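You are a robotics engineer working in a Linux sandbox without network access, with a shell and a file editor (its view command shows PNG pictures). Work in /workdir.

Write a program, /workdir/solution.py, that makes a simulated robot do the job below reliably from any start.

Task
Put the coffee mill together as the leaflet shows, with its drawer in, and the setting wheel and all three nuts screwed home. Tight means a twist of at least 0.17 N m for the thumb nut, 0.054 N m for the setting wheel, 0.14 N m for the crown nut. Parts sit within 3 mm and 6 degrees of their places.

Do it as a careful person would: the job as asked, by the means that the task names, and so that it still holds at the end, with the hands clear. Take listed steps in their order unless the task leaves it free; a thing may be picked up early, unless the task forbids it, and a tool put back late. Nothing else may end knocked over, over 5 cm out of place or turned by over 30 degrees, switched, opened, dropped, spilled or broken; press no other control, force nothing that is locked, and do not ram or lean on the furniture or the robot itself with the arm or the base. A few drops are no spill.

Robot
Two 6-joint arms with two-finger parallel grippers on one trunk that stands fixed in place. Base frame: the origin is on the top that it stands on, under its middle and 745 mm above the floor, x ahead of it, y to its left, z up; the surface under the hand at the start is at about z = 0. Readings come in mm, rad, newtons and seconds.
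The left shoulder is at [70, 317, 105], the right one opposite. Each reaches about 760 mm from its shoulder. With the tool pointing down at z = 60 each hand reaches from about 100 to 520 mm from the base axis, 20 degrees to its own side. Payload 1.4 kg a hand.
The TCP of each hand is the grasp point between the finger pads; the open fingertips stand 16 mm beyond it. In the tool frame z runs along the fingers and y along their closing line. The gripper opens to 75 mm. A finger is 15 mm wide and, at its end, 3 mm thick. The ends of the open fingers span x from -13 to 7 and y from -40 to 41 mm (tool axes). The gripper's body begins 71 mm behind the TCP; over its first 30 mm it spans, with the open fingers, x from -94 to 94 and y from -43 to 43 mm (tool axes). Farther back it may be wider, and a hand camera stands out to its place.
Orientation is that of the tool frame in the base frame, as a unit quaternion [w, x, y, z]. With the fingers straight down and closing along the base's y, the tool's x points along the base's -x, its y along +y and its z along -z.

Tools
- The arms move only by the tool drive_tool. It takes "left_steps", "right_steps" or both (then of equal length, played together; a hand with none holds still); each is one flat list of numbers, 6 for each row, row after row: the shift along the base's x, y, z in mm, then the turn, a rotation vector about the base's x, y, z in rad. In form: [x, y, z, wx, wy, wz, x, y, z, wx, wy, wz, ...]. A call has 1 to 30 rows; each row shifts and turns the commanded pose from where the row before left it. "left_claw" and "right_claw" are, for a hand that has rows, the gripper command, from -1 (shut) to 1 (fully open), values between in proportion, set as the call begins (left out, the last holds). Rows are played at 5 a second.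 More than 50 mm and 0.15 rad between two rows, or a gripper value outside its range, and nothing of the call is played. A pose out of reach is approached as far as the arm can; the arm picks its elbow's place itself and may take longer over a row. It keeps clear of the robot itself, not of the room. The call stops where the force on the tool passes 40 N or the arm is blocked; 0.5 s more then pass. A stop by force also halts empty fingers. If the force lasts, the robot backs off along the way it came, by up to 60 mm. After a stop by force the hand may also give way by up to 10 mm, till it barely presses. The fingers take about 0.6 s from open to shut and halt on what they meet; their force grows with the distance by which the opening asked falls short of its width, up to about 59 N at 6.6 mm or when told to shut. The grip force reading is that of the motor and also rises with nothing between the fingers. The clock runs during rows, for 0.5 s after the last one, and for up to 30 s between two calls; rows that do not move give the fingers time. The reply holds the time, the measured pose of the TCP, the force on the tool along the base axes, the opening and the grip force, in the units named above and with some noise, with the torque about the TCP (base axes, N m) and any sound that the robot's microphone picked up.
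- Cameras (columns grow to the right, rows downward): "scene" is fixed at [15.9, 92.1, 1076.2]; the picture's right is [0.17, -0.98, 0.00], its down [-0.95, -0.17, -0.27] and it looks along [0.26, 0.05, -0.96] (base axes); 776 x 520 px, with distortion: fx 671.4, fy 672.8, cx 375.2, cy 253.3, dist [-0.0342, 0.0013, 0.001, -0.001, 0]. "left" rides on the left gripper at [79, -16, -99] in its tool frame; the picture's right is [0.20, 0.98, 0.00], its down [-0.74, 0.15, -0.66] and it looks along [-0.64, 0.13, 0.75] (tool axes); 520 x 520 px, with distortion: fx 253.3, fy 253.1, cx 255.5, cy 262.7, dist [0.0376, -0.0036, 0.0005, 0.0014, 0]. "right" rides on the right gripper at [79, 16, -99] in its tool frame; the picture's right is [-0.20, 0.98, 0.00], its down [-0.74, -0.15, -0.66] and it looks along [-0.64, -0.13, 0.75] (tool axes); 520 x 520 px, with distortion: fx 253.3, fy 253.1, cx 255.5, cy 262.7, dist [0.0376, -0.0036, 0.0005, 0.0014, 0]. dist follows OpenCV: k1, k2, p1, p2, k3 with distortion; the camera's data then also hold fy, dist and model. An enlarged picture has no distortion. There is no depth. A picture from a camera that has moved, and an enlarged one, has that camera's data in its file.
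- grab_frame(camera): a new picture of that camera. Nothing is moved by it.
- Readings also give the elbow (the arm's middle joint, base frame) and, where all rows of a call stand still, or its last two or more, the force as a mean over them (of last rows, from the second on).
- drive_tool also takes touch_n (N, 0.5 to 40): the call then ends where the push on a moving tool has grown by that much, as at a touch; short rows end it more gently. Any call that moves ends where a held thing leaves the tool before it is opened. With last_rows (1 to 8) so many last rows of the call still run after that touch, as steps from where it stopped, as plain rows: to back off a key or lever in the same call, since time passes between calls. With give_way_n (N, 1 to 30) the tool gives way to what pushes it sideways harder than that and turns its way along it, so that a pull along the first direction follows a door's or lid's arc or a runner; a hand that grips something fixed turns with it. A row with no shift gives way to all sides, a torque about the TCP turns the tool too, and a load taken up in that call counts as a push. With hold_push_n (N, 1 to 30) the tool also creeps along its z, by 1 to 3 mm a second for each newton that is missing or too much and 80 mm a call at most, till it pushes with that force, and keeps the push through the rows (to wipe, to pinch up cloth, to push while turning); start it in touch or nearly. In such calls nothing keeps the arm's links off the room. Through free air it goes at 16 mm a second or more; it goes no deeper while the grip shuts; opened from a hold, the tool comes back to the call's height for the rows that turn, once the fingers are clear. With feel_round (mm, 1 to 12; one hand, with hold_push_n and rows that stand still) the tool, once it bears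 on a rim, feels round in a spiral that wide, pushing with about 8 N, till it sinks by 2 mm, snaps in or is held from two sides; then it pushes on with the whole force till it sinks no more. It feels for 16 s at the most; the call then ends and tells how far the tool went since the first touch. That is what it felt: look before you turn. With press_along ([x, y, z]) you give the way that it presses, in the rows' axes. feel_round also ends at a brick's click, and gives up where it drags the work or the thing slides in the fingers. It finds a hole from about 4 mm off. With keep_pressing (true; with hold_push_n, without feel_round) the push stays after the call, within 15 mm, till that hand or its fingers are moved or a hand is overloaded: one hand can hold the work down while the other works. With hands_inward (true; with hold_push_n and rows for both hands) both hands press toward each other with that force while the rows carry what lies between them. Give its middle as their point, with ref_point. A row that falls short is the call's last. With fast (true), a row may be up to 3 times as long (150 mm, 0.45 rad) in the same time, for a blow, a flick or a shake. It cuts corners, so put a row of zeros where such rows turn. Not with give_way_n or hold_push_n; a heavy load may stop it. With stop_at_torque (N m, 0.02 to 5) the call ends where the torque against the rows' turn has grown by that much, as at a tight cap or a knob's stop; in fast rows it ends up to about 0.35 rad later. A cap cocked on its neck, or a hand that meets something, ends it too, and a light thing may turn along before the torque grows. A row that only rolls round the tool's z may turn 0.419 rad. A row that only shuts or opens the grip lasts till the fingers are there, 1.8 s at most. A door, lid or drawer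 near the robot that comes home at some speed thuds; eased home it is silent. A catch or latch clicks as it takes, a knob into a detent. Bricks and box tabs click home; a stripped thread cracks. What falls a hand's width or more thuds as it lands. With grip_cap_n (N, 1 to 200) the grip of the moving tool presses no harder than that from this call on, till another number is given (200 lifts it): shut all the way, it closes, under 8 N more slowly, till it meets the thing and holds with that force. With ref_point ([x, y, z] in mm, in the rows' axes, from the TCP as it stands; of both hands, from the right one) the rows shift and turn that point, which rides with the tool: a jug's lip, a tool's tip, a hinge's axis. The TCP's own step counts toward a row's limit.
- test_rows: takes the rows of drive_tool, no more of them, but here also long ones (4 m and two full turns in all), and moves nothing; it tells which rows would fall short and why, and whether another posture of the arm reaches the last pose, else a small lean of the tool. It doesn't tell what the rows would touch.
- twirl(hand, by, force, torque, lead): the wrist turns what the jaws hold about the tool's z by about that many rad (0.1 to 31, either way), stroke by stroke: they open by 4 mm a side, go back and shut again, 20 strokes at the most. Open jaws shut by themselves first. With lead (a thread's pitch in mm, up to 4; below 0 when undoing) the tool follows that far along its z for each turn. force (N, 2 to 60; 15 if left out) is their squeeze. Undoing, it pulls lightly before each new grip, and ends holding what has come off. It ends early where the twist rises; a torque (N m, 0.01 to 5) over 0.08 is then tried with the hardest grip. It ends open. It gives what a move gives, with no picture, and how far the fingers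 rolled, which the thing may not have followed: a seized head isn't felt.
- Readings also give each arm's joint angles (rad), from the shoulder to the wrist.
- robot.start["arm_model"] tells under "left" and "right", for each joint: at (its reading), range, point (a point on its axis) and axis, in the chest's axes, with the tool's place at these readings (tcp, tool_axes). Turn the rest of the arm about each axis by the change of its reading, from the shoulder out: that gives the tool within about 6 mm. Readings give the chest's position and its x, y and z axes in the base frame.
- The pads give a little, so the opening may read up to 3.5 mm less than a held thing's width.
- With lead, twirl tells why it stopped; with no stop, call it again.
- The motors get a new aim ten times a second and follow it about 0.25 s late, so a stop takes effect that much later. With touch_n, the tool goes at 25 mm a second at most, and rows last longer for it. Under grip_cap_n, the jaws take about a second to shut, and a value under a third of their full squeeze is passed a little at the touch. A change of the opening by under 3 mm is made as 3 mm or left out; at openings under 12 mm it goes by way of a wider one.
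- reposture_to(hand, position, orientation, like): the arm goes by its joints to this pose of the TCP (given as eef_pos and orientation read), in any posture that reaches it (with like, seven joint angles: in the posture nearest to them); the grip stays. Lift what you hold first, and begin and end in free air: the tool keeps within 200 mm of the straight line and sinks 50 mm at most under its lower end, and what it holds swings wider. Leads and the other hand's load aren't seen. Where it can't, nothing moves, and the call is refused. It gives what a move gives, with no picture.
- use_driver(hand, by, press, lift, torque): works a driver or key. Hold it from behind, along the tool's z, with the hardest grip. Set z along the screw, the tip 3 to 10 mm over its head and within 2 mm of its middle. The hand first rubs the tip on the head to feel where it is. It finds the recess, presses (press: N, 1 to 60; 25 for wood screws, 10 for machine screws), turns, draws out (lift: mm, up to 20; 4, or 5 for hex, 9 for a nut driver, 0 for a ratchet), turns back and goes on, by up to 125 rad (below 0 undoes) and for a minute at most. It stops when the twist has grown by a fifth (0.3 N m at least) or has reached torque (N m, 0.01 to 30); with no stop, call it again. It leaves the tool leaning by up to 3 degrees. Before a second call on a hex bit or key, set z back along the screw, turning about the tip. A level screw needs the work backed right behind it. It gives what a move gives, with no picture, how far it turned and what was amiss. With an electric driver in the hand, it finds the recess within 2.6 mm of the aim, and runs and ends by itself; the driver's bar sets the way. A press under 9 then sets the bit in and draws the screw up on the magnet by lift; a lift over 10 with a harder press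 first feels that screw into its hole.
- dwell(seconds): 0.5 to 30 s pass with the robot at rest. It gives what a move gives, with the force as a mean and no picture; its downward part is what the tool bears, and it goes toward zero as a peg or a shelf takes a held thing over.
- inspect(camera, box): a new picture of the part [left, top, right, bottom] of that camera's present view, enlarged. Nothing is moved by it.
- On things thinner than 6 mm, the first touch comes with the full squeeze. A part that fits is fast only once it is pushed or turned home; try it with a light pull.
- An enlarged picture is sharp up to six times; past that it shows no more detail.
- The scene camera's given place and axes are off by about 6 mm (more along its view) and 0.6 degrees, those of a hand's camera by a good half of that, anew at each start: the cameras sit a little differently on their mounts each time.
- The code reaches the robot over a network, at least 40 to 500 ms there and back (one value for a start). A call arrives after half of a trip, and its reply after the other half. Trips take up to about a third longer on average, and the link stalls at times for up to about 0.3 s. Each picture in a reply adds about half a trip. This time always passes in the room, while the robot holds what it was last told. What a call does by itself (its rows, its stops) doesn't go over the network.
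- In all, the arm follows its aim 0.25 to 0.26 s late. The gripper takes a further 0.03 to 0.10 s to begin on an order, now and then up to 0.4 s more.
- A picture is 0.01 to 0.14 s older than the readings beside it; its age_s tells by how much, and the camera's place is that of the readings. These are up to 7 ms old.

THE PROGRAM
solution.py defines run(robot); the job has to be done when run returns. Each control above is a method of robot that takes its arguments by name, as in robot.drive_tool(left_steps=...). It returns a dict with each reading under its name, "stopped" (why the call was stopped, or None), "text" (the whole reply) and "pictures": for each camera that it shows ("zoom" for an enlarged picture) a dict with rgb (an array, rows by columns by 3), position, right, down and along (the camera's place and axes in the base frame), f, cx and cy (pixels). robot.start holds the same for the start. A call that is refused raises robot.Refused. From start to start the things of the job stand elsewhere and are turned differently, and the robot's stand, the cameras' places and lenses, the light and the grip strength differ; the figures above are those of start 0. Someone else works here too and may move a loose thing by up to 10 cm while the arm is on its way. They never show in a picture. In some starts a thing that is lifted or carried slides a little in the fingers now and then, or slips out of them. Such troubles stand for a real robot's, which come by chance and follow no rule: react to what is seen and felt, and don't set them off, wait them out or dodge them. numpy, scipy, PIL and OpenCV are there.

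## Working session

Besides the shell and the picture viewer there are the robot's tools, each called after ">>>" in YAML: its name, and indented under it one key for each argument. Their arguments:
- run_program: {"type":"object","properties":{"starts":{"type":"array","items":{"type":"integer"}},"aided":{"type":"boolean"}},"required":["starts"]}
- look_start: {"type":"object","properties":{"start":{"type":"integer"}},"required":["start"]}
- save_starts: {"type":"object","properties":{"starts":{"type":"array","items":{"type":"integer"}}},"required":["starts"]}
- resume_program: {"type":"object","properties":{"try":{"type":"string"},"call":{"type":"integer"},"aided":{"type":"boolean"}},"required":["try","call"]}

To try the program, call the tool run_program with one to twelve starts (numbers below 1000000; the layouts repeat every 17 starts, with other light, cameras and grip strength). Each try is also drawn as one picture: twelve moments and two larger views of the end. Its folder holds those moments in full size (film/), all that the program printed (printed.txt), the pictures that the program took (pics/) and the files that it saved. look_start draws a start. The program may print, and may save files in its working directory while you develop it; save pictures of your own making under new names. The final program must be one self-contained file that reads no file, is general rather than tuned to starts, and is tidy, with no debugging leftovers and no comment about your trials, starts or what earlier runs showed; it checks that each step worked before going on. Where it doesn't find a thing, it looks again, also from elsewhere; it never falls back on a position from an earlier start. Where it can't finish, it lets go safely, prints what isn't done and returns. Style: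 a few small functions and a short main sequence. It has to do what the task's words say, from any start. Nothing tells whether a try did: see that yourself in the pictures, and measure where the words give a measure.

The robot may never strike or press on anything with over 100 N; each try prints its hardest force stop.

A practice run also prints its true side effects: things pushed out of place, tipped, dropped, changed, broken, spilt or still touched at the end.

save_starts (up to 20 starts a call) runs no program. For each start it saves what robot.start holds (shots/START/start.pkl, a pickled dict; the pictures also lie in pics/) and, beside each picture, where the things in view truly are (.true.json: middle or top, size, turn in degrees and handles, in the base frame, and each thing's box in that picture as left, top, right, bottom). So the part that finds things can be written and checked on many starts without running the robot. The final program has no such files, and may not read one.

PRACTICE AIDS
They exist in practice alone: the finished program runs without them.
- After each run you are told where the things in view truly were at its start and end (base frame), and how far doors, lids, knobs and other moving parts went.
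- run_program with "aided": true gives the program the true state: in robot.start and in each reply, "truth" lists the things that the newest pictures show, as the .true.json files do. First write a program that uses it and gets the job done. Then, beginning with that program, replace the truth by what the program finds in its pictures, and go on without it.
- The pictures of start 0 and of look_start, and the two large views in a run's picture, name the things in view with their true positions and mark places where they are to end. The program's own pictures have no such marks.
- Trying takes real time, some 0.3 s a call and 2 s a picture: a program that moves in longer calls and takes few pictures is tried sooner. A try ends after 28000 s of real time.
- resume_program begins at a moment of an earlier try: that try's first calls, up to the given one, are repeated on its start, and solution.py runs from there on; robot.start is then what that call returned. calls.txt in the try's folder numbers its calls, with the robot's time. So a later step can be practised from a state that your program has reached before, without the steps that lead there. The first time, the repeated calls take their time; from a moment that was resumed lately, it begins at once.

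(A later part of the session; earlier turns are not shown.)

```bash
cd /workdir; ls; wc -l src/* dev/*.py; cat src/a_geometry.py
```

```text
dev
k1.py
lay.py
mont.py
pics
runs
shots
solution.py
src
start0
tab.py
v
  134 src/a_geometry.py
   38 src/b_models.py
  149 src/c_vision.py
   30 dev/armerr.py
   73 dev/base.py
   25 dev/core.py
   30 dev/errfit.py
   13 dev/fric.py
   47 dev/measure.py
   29 dev/param.py
  568 total
"""Assembles the coffee mill in the order of its leaflet.

The arms' readings are a few degrees off, so everything is placed by sight: models of the parts are fitted to the
edges in the pictures, and the held part is steered until it lies over its place. Lengths are in mm.
"""
import cv2
import numpy as np
from scipy.spatial.transform import Rotation


# ---------------------------------------------------------------- poses

def turn(vector):
    """The pose that turns by a rotation vector (rad)."""
    pose = np.eye(4)
    pose[:3, :3] = cv2.Rodrigues(np.asarray(vector, float))[0]
    return pose


def at(x=0, y=0, z=0, yaw=0):
    """An upright pose; yaw in degrees."""
    pose = turn([0, 0, np.radians(yaw)])
    pose[:3, 3] = x, y, z
    return pose


def pitch(degrees):
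    return turn([0, np.radians(degrees), 0])


def roll(degrees):
    return turn([np.radians(degrees), 0, 0])


def inv(pose):
    return np.linalg.inv(pose)


def apply(pose, points):
    return np.asarray(points, float) @ pose[:3, :3].T + pose[:3, 3]


def nudge(pose, step):
    """Shifts a pose by step[:3] and turns it about its own origin by step[3:], both in the outer axes."""
    moved = turn(step[3:]) @ pose
    moved[:3, 3] = pose[:3, 3] + step[:3]
    return moved


def gap(start, end):
    """The step that nudges one pose onto another."""
    return np.r_[end[:3, 3] - start[:3, 3], Rotation.from_matrix(end[:3, :3] @ start[:3, :3].T).as_rotvec()]


def yaw_of(pose):
    return np.degrees(np.arctan2(pose[1, 0] - pose[0, 1], pose[0, 0] + pose[1, 1]))


def tilt_of(pose):
    return np.degrees(np.arccos(np.clip(pose[2, 2], -1, 1)))


def wrap(angle, period=360):
    return (angle + period / 2) % period - period / 2


def norm(vector):
    return np.linalg.norm(vector, axis=-1)


# ---------------------------------------------------------------- meshes

class Mesh:
    """Quads and the edges between them; each edge is (vertex, vertex, quad, quad)."""

    def __init__(self, points, quads, edges):
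        self.points, self.quads, self.edges = points, quads, edges
        corners = points[quads]
        normals = np.cross(corners[:, 2] - corners[:, 0], corners[:, 3] - corners[:, 1])
        self.normals = normals / (norm(normals)[:, None] + 1e-12)
        self.sharp = (self.normals[edges[:, 2]] * self.normals[edges[:, 3]]).sum(1) < 0.8

    def __add__(self, other):
        shift = [len(self.points)] * 2 + [len(self.quads)] * 2
        return Mesh(np.vstack([self.points, other.points]), np.vstack([self.quads, other.quads + shift[0]]),
                    np.vstack([self.edges, other.edges + shift]))

    def moved(self, pose):
        return Mesh(apply(pose, self.points), self.quads, self.edges)


def loft(rings):
    """The skin over a sequence of counterclockwise rings of points."""
    rings = np.asarray(rings, float)
    index = np.arange(rings.shape[0] * rings.shape[1]).reshape(rings.shape[:2])
    after, before = np.roll(index, -1, 1), np.roll(index, 1, 1)
    quads = np.stack([index[:-1], after[:-1], after[1:], index[1:]], -1)
    around = np.stack([index[1:-1], after[1:-1], index[:-2], index[1:-1]], -1)
    along = np.stack([index[:-1], index[1:], before[:-1], index[:-1]], -1)
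    return Mesh(rings.reshape(-1, 3), quads.reshape(-1, 4), np.vstack([around.reshape(-1, 4), along.reshape(-1, 4)]))


def lathe(*profile, x=0, y=0, sides=32):
    """A solid of revolution from (radius, z) pairs that run upward on its outside."""
    angle = np.arange(sides) * 2 * np.pi / sides
    return loft([np.c_[x + r * np.cos(angle), y + r * np.sin(angle), np.full(sides, z)] for r, z in profile])


def outline(x0, x1, y0, y1, z, corner):
    """A rectangle with rounded corners as a ring of points."""
    centres = [(x1 - corner, y1 - corner), (x0 + corner, y1 - corner), (x0 + corner, y0 + corner),
               (x1 - corner, y0 + corner)]
    arc = np.radians([0, 22.5, 45, 67.5, 90] if corner else [45])
    return np.array([(x + corner * np.cos(a + k * np.pi / 2), y + corner * np.sin(a + k * np.pi / 2), z)
                     for k, (x, y) in enumerate(centres) for a in arc])


def solid(*rings):
    """A loft that is closed at both ends."""
    first, last = (np.zeros_like(ring, float) + np.mean(ring, 0) for ring in (rings[0], rings[-1]))
    return loft([first, *rings, last])


def block(x0, x1, y0, y1, z0, z1, corner=0, bevel=0):
    """A block with rounded upright edges and a bevel round its top."""
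    rings = [outline(x0, x1, y0, y1, z, corner) for z in (z0, z1 - bevel)]
    if bevel:
        rings.append(outline(x0 + bevel, x1 - bevel, y0 + bevel, y1 - bevel, z1, corner))
    return solid(*rings)


def hole(radius, z, x=0, y=0, sides=24):
    """The mouth of a hole in an upward face."""
    return lathe((radius + 0.05, z + 0.02), (radius, z + 0.02), (radius, z), x=x, y=y, sides=sides)
```

```bash
cd /workdir; cat src/b_models.py; cat src/c_vision.py
```

```text
# ---------------------------------------------------------------- the parts, each with its origin on its axis, at its foot

def tube(inner, outer, height, sides=32):
    return lathe((inner, 0), (outer, 0), (outer, height), (inner, height), (inner, 0), (outer, 0), sides=sides)


def stud(x):
    return lathe((3, 61), (3, 62), (2.95, 136.5), (2, 137.5), (0, 137.5), x=x, sides=16)


MESHES = {
    "box": block(-72, 72, -85, 68, 0, 10, bevel=3) + block(-65.8, 65.8, -63.8, 63.8, 52, 62, 4)
    + block(-60.8, -41.5, -60, 60, 10, 52) + block(41.5, 60.8, -60, 60, 10, 52) + block(-41.5, 41.5, 50, 59, 10, 52)
    + hole(19, 62, sides=32) + stud(-50) + stud(50),
    "drawer": block(-45.8, 45.8, -5.8, 0, 0.3, 40.5) + block(-39.8, -36, 0, 98, 0, 35) + block(36, 39.8, 0, 98, 0, 35)
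    + block(-37, 37, 97.5, 101.5, 0, 34.5) + block(-36, 36, 0, 97.5, 0, 3)
    + lathe((4, -1), (4, 0), (4, 6.5), (7.5, 7.5), (9, 16.5), (6, 20.4), (0, 20.4), sides=20).moved(
        at(0, -5.8, 21.5) @ roll(90)),
    "seat": block(-60.8, 60.8, -30.8, 30.8, 0, 5, 5.5) + lathe((31, 4), (31, 5), (31, 7.6), (26.6, 7.6), (26.6, 5), (0, 5))
    + hole(3.75, 5, -50) + hole(3.75, 5, 50) + hole(4.5, 5) + hole(4.5, 5, 0, -12.5) + hole(4.5, 5, 0, 12.5),
    "ring": lathe((16.5, 0), (26, 0), (26, 19), (25, 20), (20.5, 20), (16.5, 0), (26, 0)),
    "spindle": lathe((0, 0), (15, 0), (8, 19), (4.95, 19), (4.95, 71.5), (0, 71.5), sides=24)
    + block(-3.5, 3.5, -3.5, 3.5, 71.5, 81) + lathe((2.9, 80), (2.9, 81), (2.9, 92), (2, 93), (0, 93), sides=16),
    "hopper": lathe((26.6, 0), (30.2, 0), (30.2, 9), (41.5, 32), (38.2, 32), (26.6, 9), (21, 9), (21, 6), (26.6, 6),
                    (26.6, 0), (30.2, 0), sides=40),
    "pillar": tube(3.5, 7, 50.7, 24),
    "bridge": block(-60.8, 60.8, -9.8, 9.8, 0, 6, 4.4) + hole(3.7, 6, -50) + hole(3.7, 6, 50) + hole(5.6, 6),
    "nut": lathe((3.3, 0), (8, 0), (8, 3), (12.5, 3), (12.5, 12), (3.3, 12), (3.3, 0), (8, 0)),
    "washer": tube(5.5, 11, 4),
    "wheel": tube(5.4, 17, 10),
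    "crank": block(-9.9, 9.9, -9.9, 9.9, 0, 8.8, 3.8) + block(9, 85, -5.5, 5.5, 0, 4.9) + block(-30, -9, -5.5, 5.5, 0, 4.9)
    + hole(5.6, 8.8, sides=4).moved(at(yaw=45)) + lathe((0, 0), (12, 0), (12, 11), (9, 14), (0, 14), x=-35.7)
    + lathe((7, 4), (7, 4.9), (12, 20), (12.1, 29.8), (7, 36), (0, 36), x=76.2, sides=24),
    "crown": lathe((0, 0), (7.5, 0), (7.5, 3), (11, 3), (11, 12), (9.3, 12), (8.5, 14), (6.8, 15.6), (4, 16.7), (0, 17)),
    "board": block(-120, 120, -135, 135, 0, 8, bevel=1.5),
}


# ---------------------------------------------------------------- fitting models to pictures

class View:
    """An undistorted picture, with the pose of its camera."""

    def __init__(self, picture, pose):
        self.rgb, self.pose = picture["rgb"], pose
        self.f, self.centre = picture["f"], np.array([picture["cx"], picture["cy"]])
        self.size = np.array(self.rgb.shape[1::-1])
        self.smooth = cv2.GaussianBlur(np.log(self.rgb.astype(np.float32) + 30), (0, 0), 0.9)
        self.maps = {}

    def pixels(self, points):
        local = apply(inv(self.pose), points)
        return self.f * local[..., :2] / np.maximum(local[..., 2:], 1e-3) + self.centre

    def holds(self, pixels, margin=3):
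        return ((pixels > margin) & (pixels < self.size - 1 - margin)).all(-1)

    def on_plane(self, pixels, z):
        rays = np.insert((pixels - self.centre) / self.f, 2, 1, axis=-1) @ self.pose[:3, :3].T
        return self.pose[:3, 3] + rays * (z - self.pose[2, 3]) / rays[..., 2:]

    def hidden(self, points, meshes):
        """Which of the points lie behind a face of the meshes."""
        eye = self.pose[:3, 3]
        rays = (points - eye) * (1 - 0.7 / norm(points - eye))[:, None]
        hidden = np.zeros(len(points), bool)
        pixels = self.pixels(points)
        for mesh in meshes:
            corners = self.pixels(mesh.points)
            near = np.flatnonzero(~hidden & (pixels >= corners.min(0)).all(1) & (pixels <= corners.max(0)).all(1))
            if not len(near):
                continue
            depth = ((mesh.points[mesh.quads[:, 0]] - eye) * mesh.normals).sum(1)
            quads = mesh.points[mesh.quads[depth < 0]] - eye
            sides = np.cross(quads, np.roll(quads, -1, 1))
            behind = rays[near] @ mesh.normals[depth < 0].T < depth[depth < 0]
            for k in range(4):
                behind &= rays[near] @ sides[:, k].T <= 1e-6
            hidden[near] = behind.any(1)
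        return hidden

    def contour(self, mesh, others=(), spacing=5):
        """Points along the visible edges of a mesh, and the edges' directions."""
        eye = self.pose[:3, 3]
        front = ((mesh.points[mesh.quads[:, 0]] - eye) * mesh.normals).sum(1) < 0
        left, right = front[mesh.edges[:, 2]], front[mesh.edges[:, 3]]
        edges = mesh.edges[(left != right) | (mesh.sharp & left)]
        start, run = mesh.points[edges[:, 0]], mesh.points[edges[:, 1]] - mesh.points[edges[:, 0]]
        middle = start + run / 2 - eye
        lengths = self.f * norm(np.cross(run, middle)) / norm(middle) ** 2 / spacing
        ends = np.cumsum(lengths)
        marks = np.arange(0.5, ends[-1])
        edge = np.searchsorted(ends, marks)
        points = start[edge] + run[edge] * (1 - (ends[edge] - marks) / lengths[edge])[:, None]
        keep = self.holds(self.pixels(points))
        keep[keep] = ~self.hidden(points[keep], [mesh, *others])
        return points[keep], (run[edge] / norm(run[edge])[:, None])[keep]

    def normals(self, points, directions):
        along = self.pixels(points + 0.05 * directions) - self.pixels(points)
        return along[..., ::-1] * [-1, 1] / (norm(along)[..., None] + 1e-12)

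    def edges_across(self, pixels, normals, reach):
        """Offsets and strengths (0 to 1) of the clearest edges along each normal."""
        steps = np.arange(-reach - 2, reach + 3)
        lines = pixels[:, None] + steps[:, None] * normals[:, None]
        profile = sum(cv2.remap(self.smooth, (lines + side * normals[:, None, ::-1] * [1, -1]).astype(np.float32),
                                None, cv2.INTER_LINEAR, borderMode=cv2.BORDER_REPLICATE) for side in (-2, 0, 2)) / 3
        slope = norm(profile[:, 2:] - profile[:, :-2])
        before, here, after = slope[:, :-2], slope[:, 1:-1], slope[:, 2:]
        offsets = steps[2:-2] + 0.5 * (after - before) / np.maximum(2 * here - before - after, 1e-6)
        peaks = np.where((here >= before) & (here > after), here, 0)
        best = np.argsort(-peaks, 1)[:, :4]
        peaks = np.take_along_axis(peaks, best, 1)
        strength = peaks ** 2 / (peaks ** 2 + 0.06 ** 2) * np.sqrt(peaks / (peaks[:, :1] + 1e-9))
        return np.clip(np.take_along_axis(offsets, best, 1), -reach - 1, reach + 1), strength

    def edge_maps(self, blur):
        """For eight directions, how near each pixel is to an edge of that direction, less what clutter would give."""
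        if blur not in self.maps:
            image = cv2.GaussianBlur(self.smooth, (0, 0), 0.8)
            dx, dy = (cv2.Sobel(image, cv2.CV_32F, *order) for order in ((1, 0), (0, 1)))
            channel = np.argmax(dx * dx + dy * dy, 2)[..., None]
            dx, dy = (np.take_along_axis(d, channel, 2)[..., 0] for d in (dx, dy))
            edges = cv2.Canny((dx * 1000).astype(np.int16), (dy * 1000).astype(np.int16), 70, 150, L2gradient=True) > 0
            angle = np.degrees(np.arctan2(dy, dx))
            maps = []
            for k in range(8):
                off = ~(edges & (abs(wrap(angle - 22.5 * k, 180)) < 22))
                near = np.exp(-0.5 * (np.minimum(cv2.distanceTransform(off.astype(np.uint8), cv2.DIST_L2, 3), 99)
                                      / blur) ** 2)
                maps.append(near - 0.7 * cv2.blur(near, (int(10 * blur), int(10 * blur))))
            self.maps[blur] = np.array(maps)
        return self.maps[blur]

    def match(self, points, directions, shifts, blur):
        """How well a contour lies on the picture's edges when shifted by each of the shifts."""
        normals = self.normals(points, directions)
        bins = np.round(np.degrees(np.arctan2(normals[:, 1], normals[:, 0])) / 22.5).astype(int) % 8
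        to_local = self.pose[:3, :3].astype(np.float32)
        local = ((points - self.pose[:3, 3]) @ to_local)[None] + (shifts @ to_local)[:, None]
        pixels = np.rint(self.f * local[..., :2] / np.maximum(local[..., 2:], 1) + self.centre).astype(int)
        u, v = np.moveaxis(np.clip(pixels, 0, self.size - 1), -1, 0)
        return (self.edge_maps(blur)[bins, v, u] * self.holds(pixels)).mean(1)


def edge_terms(view, mesh, others, pivot, reach):
    """For each contour point: how its pixel offset depends on a nudge about the pivot, and the edges near it."""
    points, directions = view.contour(mesh, others)
    if not len(points):
        return np.zeros((0, 6)), np.zeros((0, 4)), np.zeros((0, 4))
    pixels, normals = view.pixels(points), view.normals(points, directions)
    depth = apply(inv(view.pose), points)[:, 2:]
    pull = np.c_[normals * view.f, -(normals * (pixels - view.centre)).sum(1)] / depth @ view.pose[:3, :3].T
    return np.c_[pull, np.cross(points - pivot, pull)], *view.edges_across(pixels, normals, reach)


def settle_edges(slopes, offsets, strengths, stiffness, rest, widths):
    """The step that brings the contour points onto edges, held by a spring toward the step `rest`."""
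    step = np.zeros(slopes.shape[1])
    for width in widths:
        misses = offsets - (slopes @ step)[:, None]
        weights = strengths * np.exp(-0.5 * (misses / width) ** 2)
        weights /= (weights.sum(1, keepdims=True) + 0.15) * 8 * width ** 2
        firmness = slopes.T @ (slopes * weights.sum(1)[:, None]) + stiffness
        step = np.linalg.solve(firmness, slopes.T @ (weights * offsets).sum(1) + stiffness @ rest)
    support = (strengths * (abs(offsets - (slopes @ step)[:, None]) < 1.6)).max(1)
    return step, support, firmness


def fit(views, mesh, pose, slack, others=(), reaches=(12, 5, 3)):
    """Refines the pose of a mesh; slack says how far it may be off (x, y, z in mm, then the turns in degrees).

    Returns the pose and the share of the visible contour that lies on edges."""
    stiffness = np.diag(1 / np.r_[slack[:3], np.radians(slack[3:])] ** 2)
    first, support = pose, []
    for reach in reaches:
        placed = mesh.moved(pose)
        terms = [np.vstack(term) for term in zip(*(edge_terms(v, placed, others, pose[:3, 3], reach) for v in views))]
        if len(terms[0]) < 12:
            return first, 0.0
        widths = np.geomspace(reach / 2, max(reach / 6, 0.8), 8)
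        step, support, _ = settle_edges(*terms, stiffness, gap(pose, first), widths)
        pose = nudge(pose, step)
    return pose, support.mean()
```

```bash
cd /workdir; cat dev/base.py; cat dev/core.py; cat dev/armerr.py; cat dev/errfit.py
```

```text
import numpy as np, json, time
from scipy.spatial.transform import Rotation as Rot
def rotv(v): return Rot.from_rotvec(v).as_matrix()
def logr(R): return Rot.from_matrix(R).as_rotvec()
def quat(q): return Rot.from_quat([q[1],q[2],q[3],q[0]]).as_matrix()
def Rz(a): return rotv([0,0,a])
DOWN=np.diag([-1.,1,-1])
def tool(head,lean=0):
    return Rz(np.radians(head))@rotv([0,-np.radians(lean),0])@DOWN
class Kin:
    def __init__(s,m,chest):
        k=[0,1,3,4,5,6]
        s.q0=np.array(m['at'])[k]; s.rng=np.array(m['range'])[k]
        s.pt=np.array(m['point'])[k]+chest; s.ax=np.array(m['axis'])[k]; s.ax/=np.linalg.norm(s.ax,axis=1)[:,None]
        s.p=np.array(m['tcp'])+chest; s.R=Rot.from_matrix(np.array(m['tool_axes']).T).as_matrix()
    def fk(s,q):
        R=np.eye(3);t=np.zeros(3);A=[];P=[]
        for i in range(6):
            A.append(R@s.ax[i]);P.append(R@s.pt[i]+t)
            Ri=rotv(s.ax[i]*(q[i]-s.q0[i])); t=R@(s.pt[i]-Ri@s.pt[i])+t; R=R@Ri
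        p=R@s.p+t; A=np.array(A);P=np.array(P)
        return p,R@s.R,np.vstack([np.cross(A,p-P).T,A.T])
    def ik(s,p,R,q):
        q=np.array(q,float)
        for _ in range(60):
            pp,RR,J=s.fk(q); e=np.r_[p-pp,200*logr(R@RR.T)]; J[3:]*=200
            if np.abs(e).max()<.01: return q
            d=np.linalg.solve(J.T@J+np.eye(6)*20,J.T@e); q+=d*min(1,.4/np.abs(d).max())
        return None
    def margin(s,q): return -9 if q is None else np.minimum(q-s.rng[:,0],s.rng[:,1]-q).min()
class Bot:
    def __init__(s,robot):
        s.robot=robot; s.r=robot.start; s.n=0; s.f=open('log.jsonl','w')
        s.kin={h:Kin(robot.start['arm_model'][h],np.array([0,0,105.])) for h in ('left','right')} if 'arm_model' in robot.start else None
    def call(s,name,**k):
        t=time.time(); r=getattr(s.robot,name)(**k); s.n+=1
        if 'left_eef_pos' in r: s.r=r
        s.f.write(json.dumps(dict(n=s.n,name=name,args=k,wall=time.time()-t,r={a:b for a,b in r.items() if a not in('pictures',)}),default=lambda o:np.asarray(o).tolist())+'\n'); s.f.flush()
        return r
    def pos(s,h): return np.array(s.r[h+'_eef_pos'])
    def rot(s,h): return quat(s.r[h+'_orientation'])
    def q(s,h): return np.array(s.r[h+'_joint angles'])[[0,1,3,4,5,6]]
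    def step(s,h,d=(0,0,0),w=(0,0,0),mm=30,rad=.1,extra=0,**k):
        d=np.array(d,float);w=np.array(w,float)
        n=max(1,int(np.ceil(max(np.linalg.norm(d)/mm,np.linalg.norm(w)/rad))))
        rows=[list(np.r_[d,w]/n)]*n+[[0]*6]*extra
        while rows:
            r=s.call('drive_tool',**{h+'_steps':[float(x) for row in rows[:30] for x in row]},**k); rows=rows[30:]
            if r['stopped']: print('stopped',s.n,r['stopped']); break
        return r
    def go(s,h,p,R=None,**k):
        R=s.rot(h) if R is None else R
        return s.step(h,np.array(p)-s.pos(h),logr(R@s.rot(h).T),**k)
    def cam(s,h):
        if h=='scene':
            c=s.robot.start['pictures'][h]; return c['position'],np.array([c['right'],c['down'],c['along']]).T,c
        c=s.robot.start['pictures'][h]; R0=quat(s.robot.start[h+'_orientation']); p0=np.array(s.robot.start[h+'_eef_pos'])
        D=s.rot(h)@R0.T
        return s.pos(h)+D@(c['position']-p0),D@np.array([c['right'],c['down'],c['along']]).T,c
    def zoom(s,h,X,z):
        p,R,c=s.cam(h); d=R.T@(np.array(X)-p); u=c['cx']+c['f']*d[0]/d[2]; v=c['cy']+c['f']*d[1]/d[2]
        H,W=c['rgb'].shape[:2]; a=W/2/z;b=H/2/z
        u=np.clip(u,a,W-a);v=np.clip(v,b,H-b)
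        return s.call('inspect',camera=h,box=[float(x) for x in (u-a,v-b,u+a,v+b)])
import cv2,os,pickle
_call=Bot.call
def call(s,name,**k):
    r=_call(s,name,**k)
    for c,p in r.get('pictures',{}).items():
        os.makedirs('my',exist_ok=True); cv2.imwrite(f'my/{s.n:04d}.jpg',p['rgb'][...,::-1],[1,95])
        pickle.dump(dict({a:b for a,b in p.items() if a!='rgb'},camera=k['camera'],truth=r.get('truth'),read={a:b for a,b in s.r.items() if a not in('pictures','text','truth')}),open(f'my/{s.n:04d}.pkl','wb'))
    return r
Bot.call=call
for _f in ('a_geometry','b_models','c_vision'): exec(open(f'/workdir/src/{_f}.py').read())
import pickle,json,glob
def campose(p):
    T=np.eye(4); T[:3,:3]=Rotation.from_matrix(np.array([p['right'],p['down'],p['along']]).T).as_matrix(); T[:3,3]=p['position']; return T
def load(run,n):
    d=glob.glob(f'/workdir/runs/{run}*')[0]
    if isinstance(n,str):
        p=json.load(open(f'{d}/pics/{n}_zoom.json')); p['rgb']=cv2.imread(f'{d}/pics/{n}_zoom.png')[...,::-1].copy()
    else:
        p=pickle.load(open(f'{d}/my/{n:04d}.pkl','rb')); p['rgb']=cv2.imread(f'{d}/my/{n:04d}.jpg')[...,::-1].copy()
    v=View(p,campose(p)); v.p=p; v.name=f'{run[:3]}/{n}'; return v
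def draw(v,meshes,others=(),im=None,col=(0,255,255),spacing=5):
    im=v.rgb[...,::-1].copy() if im is None else im
    for m in meshes:
        P,_=v.contour(m,[o for o in list(meshes)+list(others) if o is not m],spacing)
        for u in v.pixels(P): cv2.circle(im,tuple(int(x) for x in np.rint(u*16)),10,col,-1,cv2.LINE_AA,4)
    return im
def crop(v,im,mesh,size=380):
    u=v.pixels(mesh.points); lo=np.clip(u.min(0)-15,0,v.size-20).astype(int); hi=np.clip(u.max(0)+15,20,v.size).astype(int)
    im=im[lo[1]:hi[1],lo[0]:hi[0]]; s=size/max(im.shape[:2]); return cv2.resize(im,None,fx=s,fy=s,interpolation=cv2.INTER_CUBIC)
def mont(name,g,cols=3):
    H=max(i.shape[0] for i in g); W=max(i.shape[1] for i in g)
    g=[np.pad(i,((0,H-i.shape[0]),(0,W-i.shape[1]),(0,0))) for i in g]
    while len(g)%cols: g.append(np.zeros_like(g[0]))
    cv2.imwrite(f'/workdir/v/{name}.png',np.vstack([np.hstack(g[i:i+cols]) for i in range(0,len(g),cols)]))
from core import *
import sys
np.set_printoptions(precision=2,suppress=True,linewidth=200)
def shift(v,mesh,pose,r=22):
    d=norm(pose[:3,3]-v.pose[:3,3]); px=d/v.f; r=min(r,110*px)
    g=np.arange(-r,r,2*px); S=np.stack(np.meshgrid(g,g),-1).reshape(-1,2)@v.pose[:3,:2].T
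    P,D=v.contour(mesh.moved(pose),spacing=9); s=v.match(P,D,S,3); return nudge(pose,np.r_[S[s.argmax()],0,0,0])
def tcp(read,h):
    q=read[h+'_orientation']; T=np.eye(4); T[:3,:3]=Rotation.from_quat([*q[1:],q[0]]).as_matrix(); T[:3,3]=read[h+'_eef_pos']; return T
LAY=[('hopper',65,80,8,0),('bridge',-25,50,16,90),('washer',-25,-85,16,0),('crank',-88,-31.5,16,90),('nut',35,-100,8,0),('nut',90,-100,8,0),('wheel',30,-35,8,0),('crown',90,-35,8,0)]
cb=MESHES['board']
for n,x,y,z,a in LAY: cb=cb+MESHES[n].moved(at(x,y,z,a))
if __name__=='__main__':
  for st in (9,2):
    run=f'006_start{st}'; T={t['name']:t for t in json.load(open(f'../shots/{st}/pics/000_scene.true.json'))['things']}
    b=T['mill box']; B=at(*b['centre'][:2],0,b['yaw'])@at(0,8.5)
    C=at(343,-105,0,-89) if st==9 else at(361,-112,0,-88)
    out=[];g=[]
    for f in sorted(glob.glob(f'../runs/{run}/my/*.pkl')):
        n=int(f[-8:-4])
        if n>208: break
        v=load(run,n); h=v.p['camera']; M,P=(MESHES['box'],B) if h=='left' else (cb,C)
        Q,s=fit([v],M,shift(v,M,P),[10,10,10,4,4,4],reaches=(16,10,5,3,3))
        t=tcp(v.p['read'],h); tt=P@inv(Q)@t; e=gap(t,tt)
        q=np.array(v.p['read'][h+'_joint angles'])[[0,1,3,4,5,6]]
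        out.append((n,h,s,q,t,tt)); 
        if n<56 or n>176: print(n,h,round(s,2),q,e[:3],np.degrees(e[3:])) if st==9 else None
        if n in (4,10,20,180,190,200): g.append(draw(v,[M.moved(Q)]))
    pickle.dump(out,open(f'err{st}.pkl','wb'))
  mont('a',g,3)
from core import *
from base import Kin
from scipy.optimize import least_squares
np.set_printoptions(precision=2,suppress=True,linewidth=200)
for st in (9,2):
  s=pickle.load(open(f'../shots/{st}/start.pkl','rb')); D=pickle.load(open(f'err{st}.pkl','rb'))
  for h in ('left','right'):
    K=Kin(s['arm_model'][h],np.array([0,0,105.]))
    d=[x for x in D if x[1]==h and (x[0]<56 or x[0]>176) and x[2]>.6]
    def FK(q):
        p,R,J=K.fk(q); T=np.eye(4);T[:3,:3]=R;T[:3,3]=p; return T,J
    e=np.array([gap(FK(x[3])[0],x[4]) for x in d]); print(st,h,len(d),'fk vs read',e[:,:3].std(0),np.degrees(e[:,3:]).std(0))
    for mode in (0,1,2):
        def res(x,raw=False):
            r=[]
            for n,_,_,q,t,tt in d:
                T0,J=FK(q); dq=x[:6].copy()
                if mode>=1:
                    g=(J[2]-0)/300; dq=dq+np.r_[0,x[15:19],0]*g
                if mode>=2: dq=dq+x[19:25]*(q-d[0][3])
                T=FK(q+dq)[0]@inv(T0)@t@nudge(np.eye(4),x[6:12])
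                r.append(gap(T,at(x[12],x[13],0,x[14])@tt)*[1,1,1,150,150,150])
            r=np.array(r)
            return r if raw else np.r_[r.ravel(),.3*x/np.r_[[.05]*6,[3]*3,[.005]*3,3,3,.4,[.03]*4,[.02]*6]]
        o=least_squares(res,np.zeros(25),x_scale='jac'); r=res(o.x,True); x=o.x
        print(' mode',mode,'rms',r[:,:3].std(0),np.degrees(r[:,3:].std(0)/150),'dq',np.degrees(x[:6]),'cam',x[6:9],np.degrees(x[9:12]),'obj',x[12:15],'g',np.degrees(x[15:19]),x[19:25]*(mode==2))
  d=[x for x in D if 56<=x[0]<=176]
  if st==9:
    for a,b in zip(d[:-1],d[1:]):
        u=gap(a[4],b[4]);w=gap(a[5],b[5]); print(b[0],'read',u[:3],np.degrees(u[3:]),'true',w[:3],np.degrees(w[3:]))
```

```bash
cd /workdir; cat solution.py; ls runs pics start0 start0/pics; cat mont.py
```

```text
import sys; sys.path.insert(0,'/workdir/dev')
from base import *
def run(robot):
    b=Bot(robot); rng=np.random.default_rng(1); h='left'
    b.go('left',[220,420,190],tool(0,20))
    b.go('left',[200,130,150],tool(-45,3))
    p0=b.pos(h); R0=b.rot(h)
    f=open('out.txt','w')
    def do(tag,rows,**k):
        rows=[list(r)+[0]*(6-len(r)) for r in rows]
        r=b.call('drive_tool',left_steps=[float(x) for row in rows for x in row],**k)
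        print(tag,(b.pos(h)-p0).round(1),np.degrees(logr(b.rot(h)@R0.T)).round(1),r['left_force'],r['time'],file=f)
    for i in range(3): do('zero',[[0,0,0]])
    for ax,n in ((0,'x'),(2,'z')):
        e=np.eye(3)[ax]
        for i in range(3): do('+10'+n,[10*e]); do('-10'+n,[-10*e])
        for i in range(2): do('+-10'+n,[10*e,0*e,-10*e,0*e])
        for i in range(2): do('-+10'+n,[-10*e,0*e,10*e,0*e])
        for i in range(4): do('+2.5'+n,[2.5*e])
        for i in range(4): do('-2.5'+n,[-2.5*e])
    z=np.array([0,0,1.])
    for i in range(3): do('updown',[12*z,0*z,-6*z,-6*z,0*z])
    for d in ([1,0,0],[1,0,0],[-1,0,0],[-.5,0,0],[0,1,0],[0,-.5,0],[0,-.5,0],[-.5,0,0]):
        u=np.array([5,5,12.]); do('re %s'%d,[u+d,0*z,-u/2,-u/2,0*z])
    def dither(d,amp=np.array([3,3,3,0,0,0.]),n=8):
        pts=[np.r_[d,0,0,0]+amp*(1-i/n)*(-1)**i for i in range(n+1) for _ in (0,1)]
        return list(np.diff([np.zeros(6)]+pts,axis=0))
    for d in ([0,0,0],[0,0,0],[1,0,0],[1,0,0],[-1,0,0],[-.5,0,0],[0,1,0],[0,-.5,0],[0,-.5,0],[-.5,0,0],[0,0,1],[0,0,-1]):
        do('dither %s'%d,dither(d,np.array([5,0,4,0,0,0.])))
    f.close()
pics:

runs:
002_start9
003_start0
004_start0
005_start0
005_start2
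005_start5
006_start2
006_start9
007_start9

start0:
pics

start0/pics:
000_left.json
000_left.png
000_right.json
000_right.png
000_scene.json
000_scene.png
import sys,cv2,numpy as np,glob
# usage: mont.py out cols size run n1 n2 ... (or files)
out,cols,size=sys.argv[1],int(sys.argv[2]),int(sys.argv[3]); run=sys.argv[4]
fs=[]
for a in sys.argv[5:]:
    if a.replace('-','').isdigit():
        lo,hi=(a.split('-')+[a])[:2] if '-' in a else (a,a)
        for n in range(int(lo),int(hi)+1): fs+=sorted(glob.glob(glob.glob(f'runs/{run}*')[0]+f'/my/{n:04d}*.jpg'))
    else: fs+=sorted(glob.glob(a)) or sorted(glob.glob(glob.glob(f'runs/{run}*')[0]+'/'+a))
g=[]
for f in fs:
    im=cv2.imread(f); s=size/max(im.shape[:2]); im=cv2.resize(im,None,fx=s,fy=s,interpolation=cv2.INTER_AREA if s<1 else cv2.INTER_CUBIC)
    cv2.putText(im,f.split('/')[-1][:-4],(3,14),0,.5,(0,255,255),1); g.append(im)
H=max(i.shape[0] for i in g); W=max(i.shape[1] for i in g)
g=[np.pad(i,((0,H-i.shape[0]),(0,W-i.shape[1]),(0,0))) for i in g]
while len(g)%cols: g.append(np.zeros_like(g[0]))
cv2.imwrite(f'v/{out}.png',np.vstack([np.hstack(g[i:i+cols]) for i in range(0,len(g),cols)]))
```

View /workdir/start0/pics/000_scene.png

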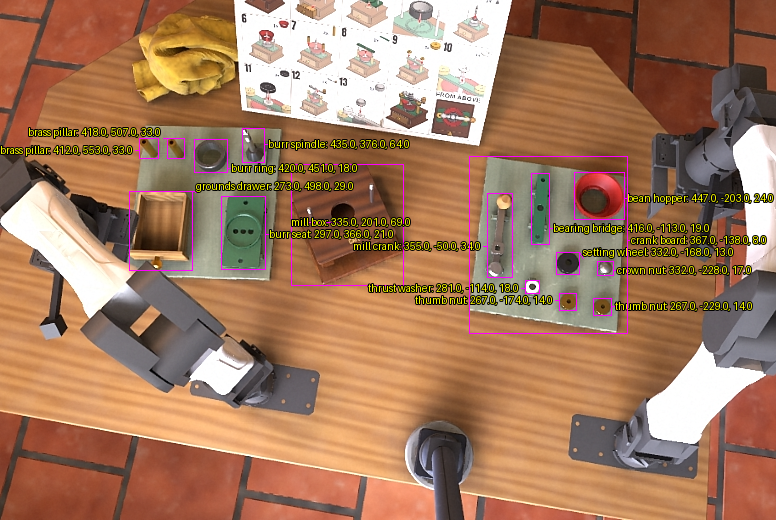

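```bash
cd /workdir; cat dev/param.py; ls runs/006_start9/my | tail -20 | tr '\n' ' '; python3 mont.py a 4 400 006_start9 212-228; python3 mont.py b 3 520 005_start0 16-32; ls runs/005_start0/my | tr '\n' ' '
```

```text
# parametric models for measuring
from core import *
def tube(ri,ro,z0,z1,**k): return lathe((ri,z0),(ro,z0),(ro,z1),(ri,z1),(ri,z0),(ro,z0),**k)
def box(bx=72,by0=-86,by1=67,bz=10,bb=3,tx=67,ty0=-62,ty1=62,tz0=58,tz=68,tc=4,wx=64,wi=41,wy0=-59,wy1=59,hr=19,sx=50,sr=3,sz=138):
    m=block(-bx,bx,by0,by1,0,bz,bevel=bb)+block(-tx,tx,ty0,ty1,tz0,tz,tc)+block(-wx,-wi,wy0,wy1,bz,tz0)+block(wi,wx,wy0,wy1,bz,tz0)+block(-wi,wi,wy1-10,wy1-.8,bz,tz0)+hole(hr,tz,sides=32)
    for s in (-1,1): m+=lathe((sr,tz-1),(sr,tz),(sr,sz-1),(sr-1,sz),(0,sz),x=s*sx,sides=16)
    return m
def drawer(fx=46,fz0=0,fz=41,ft=6,wx=40,wt=4,wz=36,L=98,kz=20,kl=23,kr=9,fl=4,bt=6):
    m=block(-fx,fx,-ft,0,fz0,fz)+block(-wx,-wx+wt,0,L-3,0,wz)+block(wx-wt,wx,0,L-3,0,wz)+block(-wx+3,wx-3,L-bt,L,0,wz-1)+block(-wx+wt,wx-wt,0,L-bt,0,fl)
    return m+lathe((4,-1),(4,0),(4,kl-14),(kr-1.5,kl-13),(kr,kl-4),(kr-3,kl),(0,kl),sides=20).moved(at(0,-ft,kz)@roll(90))
def seat(a=61,b=31,t=5,c=5,ro=30,ri=26.6,h=9,rt=29.5,rit=27.3,hx=50,hr=3.7,cr=4.4,oy=12.3,orr=4.4):
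    return block(-a,a,-b,b,0,t,c)+lathe((ro,t-1),(ro,t),(ro,h),(ri,h),(ri,t),(0,t))+hole(hr,t,hx)+hole(hr,t,-hx)+hole(cr,t)+hole(orr,t,0,oy)+hole(orr,t,0,-oy)
def ring(ro=26,c=1,h=20,ri=20,rb=17):
    return lathe((rb,0),(ro,0),(ro,h-c),(ro-c,h),(ri,h),(rb,0),(ro,0))
def spindle(rb=14.5,rt=7.5,ch=20,r=5,z1=72,sq=3.5,z2=82,r2=2.9,h=93):
    return lathe((0,-10),(4,-10),(4,0),(rb,0),(rt,ch),(r,ch),(r,z1),(0,z1),sides=24)+block(-sq,sq,-sq,sq,z1,z2)+lathe((r2,z2-1),(r2,z2),(r2,h-1),(r2-1,h),(0,h),sides=16)
def hopper(r0=29,z0=10,r1=41.5,h=32,r2=38.5,r3=24,z3=10,r4=20,z4=5):
    return lathe((26.5,0),(r0,0),(r0,z0),(r1,h),(r2,h),(r3,z3),(r4,z4),(26.5,z4),(26.5,0),(r0,0),sides=40)
def pillar(ri=3.5,ro=7,h=50.5): return tube(ri,ro,0,h,sides=24)
def bridge(a=61,b=10,t=6,c=4,hx=50,hr=3.7,cr=5.6): return block(-a,a,-b,b,0,t,c)+hole(hr,t,hx)+hole(hr,t,-hx)+hole(cr,t)
def washer(ri=5.4,ro=11,h=4): return tube(ri,ro,0,h)
def nut(ri=3.2,ro=12.3,h=12,z0=2,r0=8): return lathe((ri,0),(r0,0),(r0,z0),(ro,z0),(ro,h),(ri,h),(ri,0),(r0,0))
def wheel(ri=5.1,ro=16.8,h=10): return tube(ri,ro,0,h)
def crown(r0=7,z0=2,ro=10.8,z1=12,rd=9,h=17,r2=7,z2=15):
    return lathe((0,0),(r0,0),(r0,z0),(ro,z0),(ro,z1),(rd,z1),(r2,z2),(3.5,h-.5),(0,h))
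def crank(a=10,h=9,c=4,sq=3.8,w=6,z0=0,t=5,x1=85,cx=-35,cr=12,ch=12,cb=3,kx=78,k0=6,k1=11,kz1=22,k2=10.5,kz2=30,k3=6,kh=36):
    return (block(-a,a,-a,a,0,h,c)+block(a-1,x1,-w,w,z0,t)+block(cx,1-a,-w,w,z0,t)+hole(sq*2**.5,h,sides=4).moved(at(yaw=45))+lathe((0,0),(cr,0),(cr,ch-cb),(cr-cb,ch),(0,ch),x=cx)
      +lathe((k0,t-1),(k0,t),(k1,kz1),(k2,kz2),(k3,kh),(0,kh),x=kx,sides=24))
def board(a=120,b=135,h=8,c=1.5): return block(-a,a,-b,b,0,h,bevel=c)
0215.jpg 0215.pkl 0216.jpg 0216.pkl 0218.jpg 0218.pkl 0219.jpg 0219.pkl 0221.jpg 0221.pkl 0222.jpg 0222.pkl 0224.jpg 0224.pkl 0225.jpg 0225.pkl 0227.jpg 0227.pkl 0228.jpg 0228.pkl 0003.jpg 0003.pkl 0004.jpg 0004.pkl 0005.jpg 0005.pkl 0006.jpg 0006.pkl 0007.jpg 0007.pkl 0008.jpg 0008.pkl 0009.jpg 0009.pkl 0010.jpg 0010.pkl 0011.jpg 0011.pkl 0012.jpg 0012.pkl 0013.jpg 0013.pkl 0014.jpg 0014.pkl 0016.jpg 0016.pkl 0017.jpg 0017.pkl 0019.jpg 0019.pkl 0020.jpg 0020.pkl 0022.jpg 0022.pkl 0023.jpg 0023.pkl 0025.jpg 0025.pkl 0026.jpg 0026.pkl 0028.jpg 0028.pkl 0029.jpg 0029.pkl 0031.jpg 0031.pkl 0032.jpg 0032.pkl 
```

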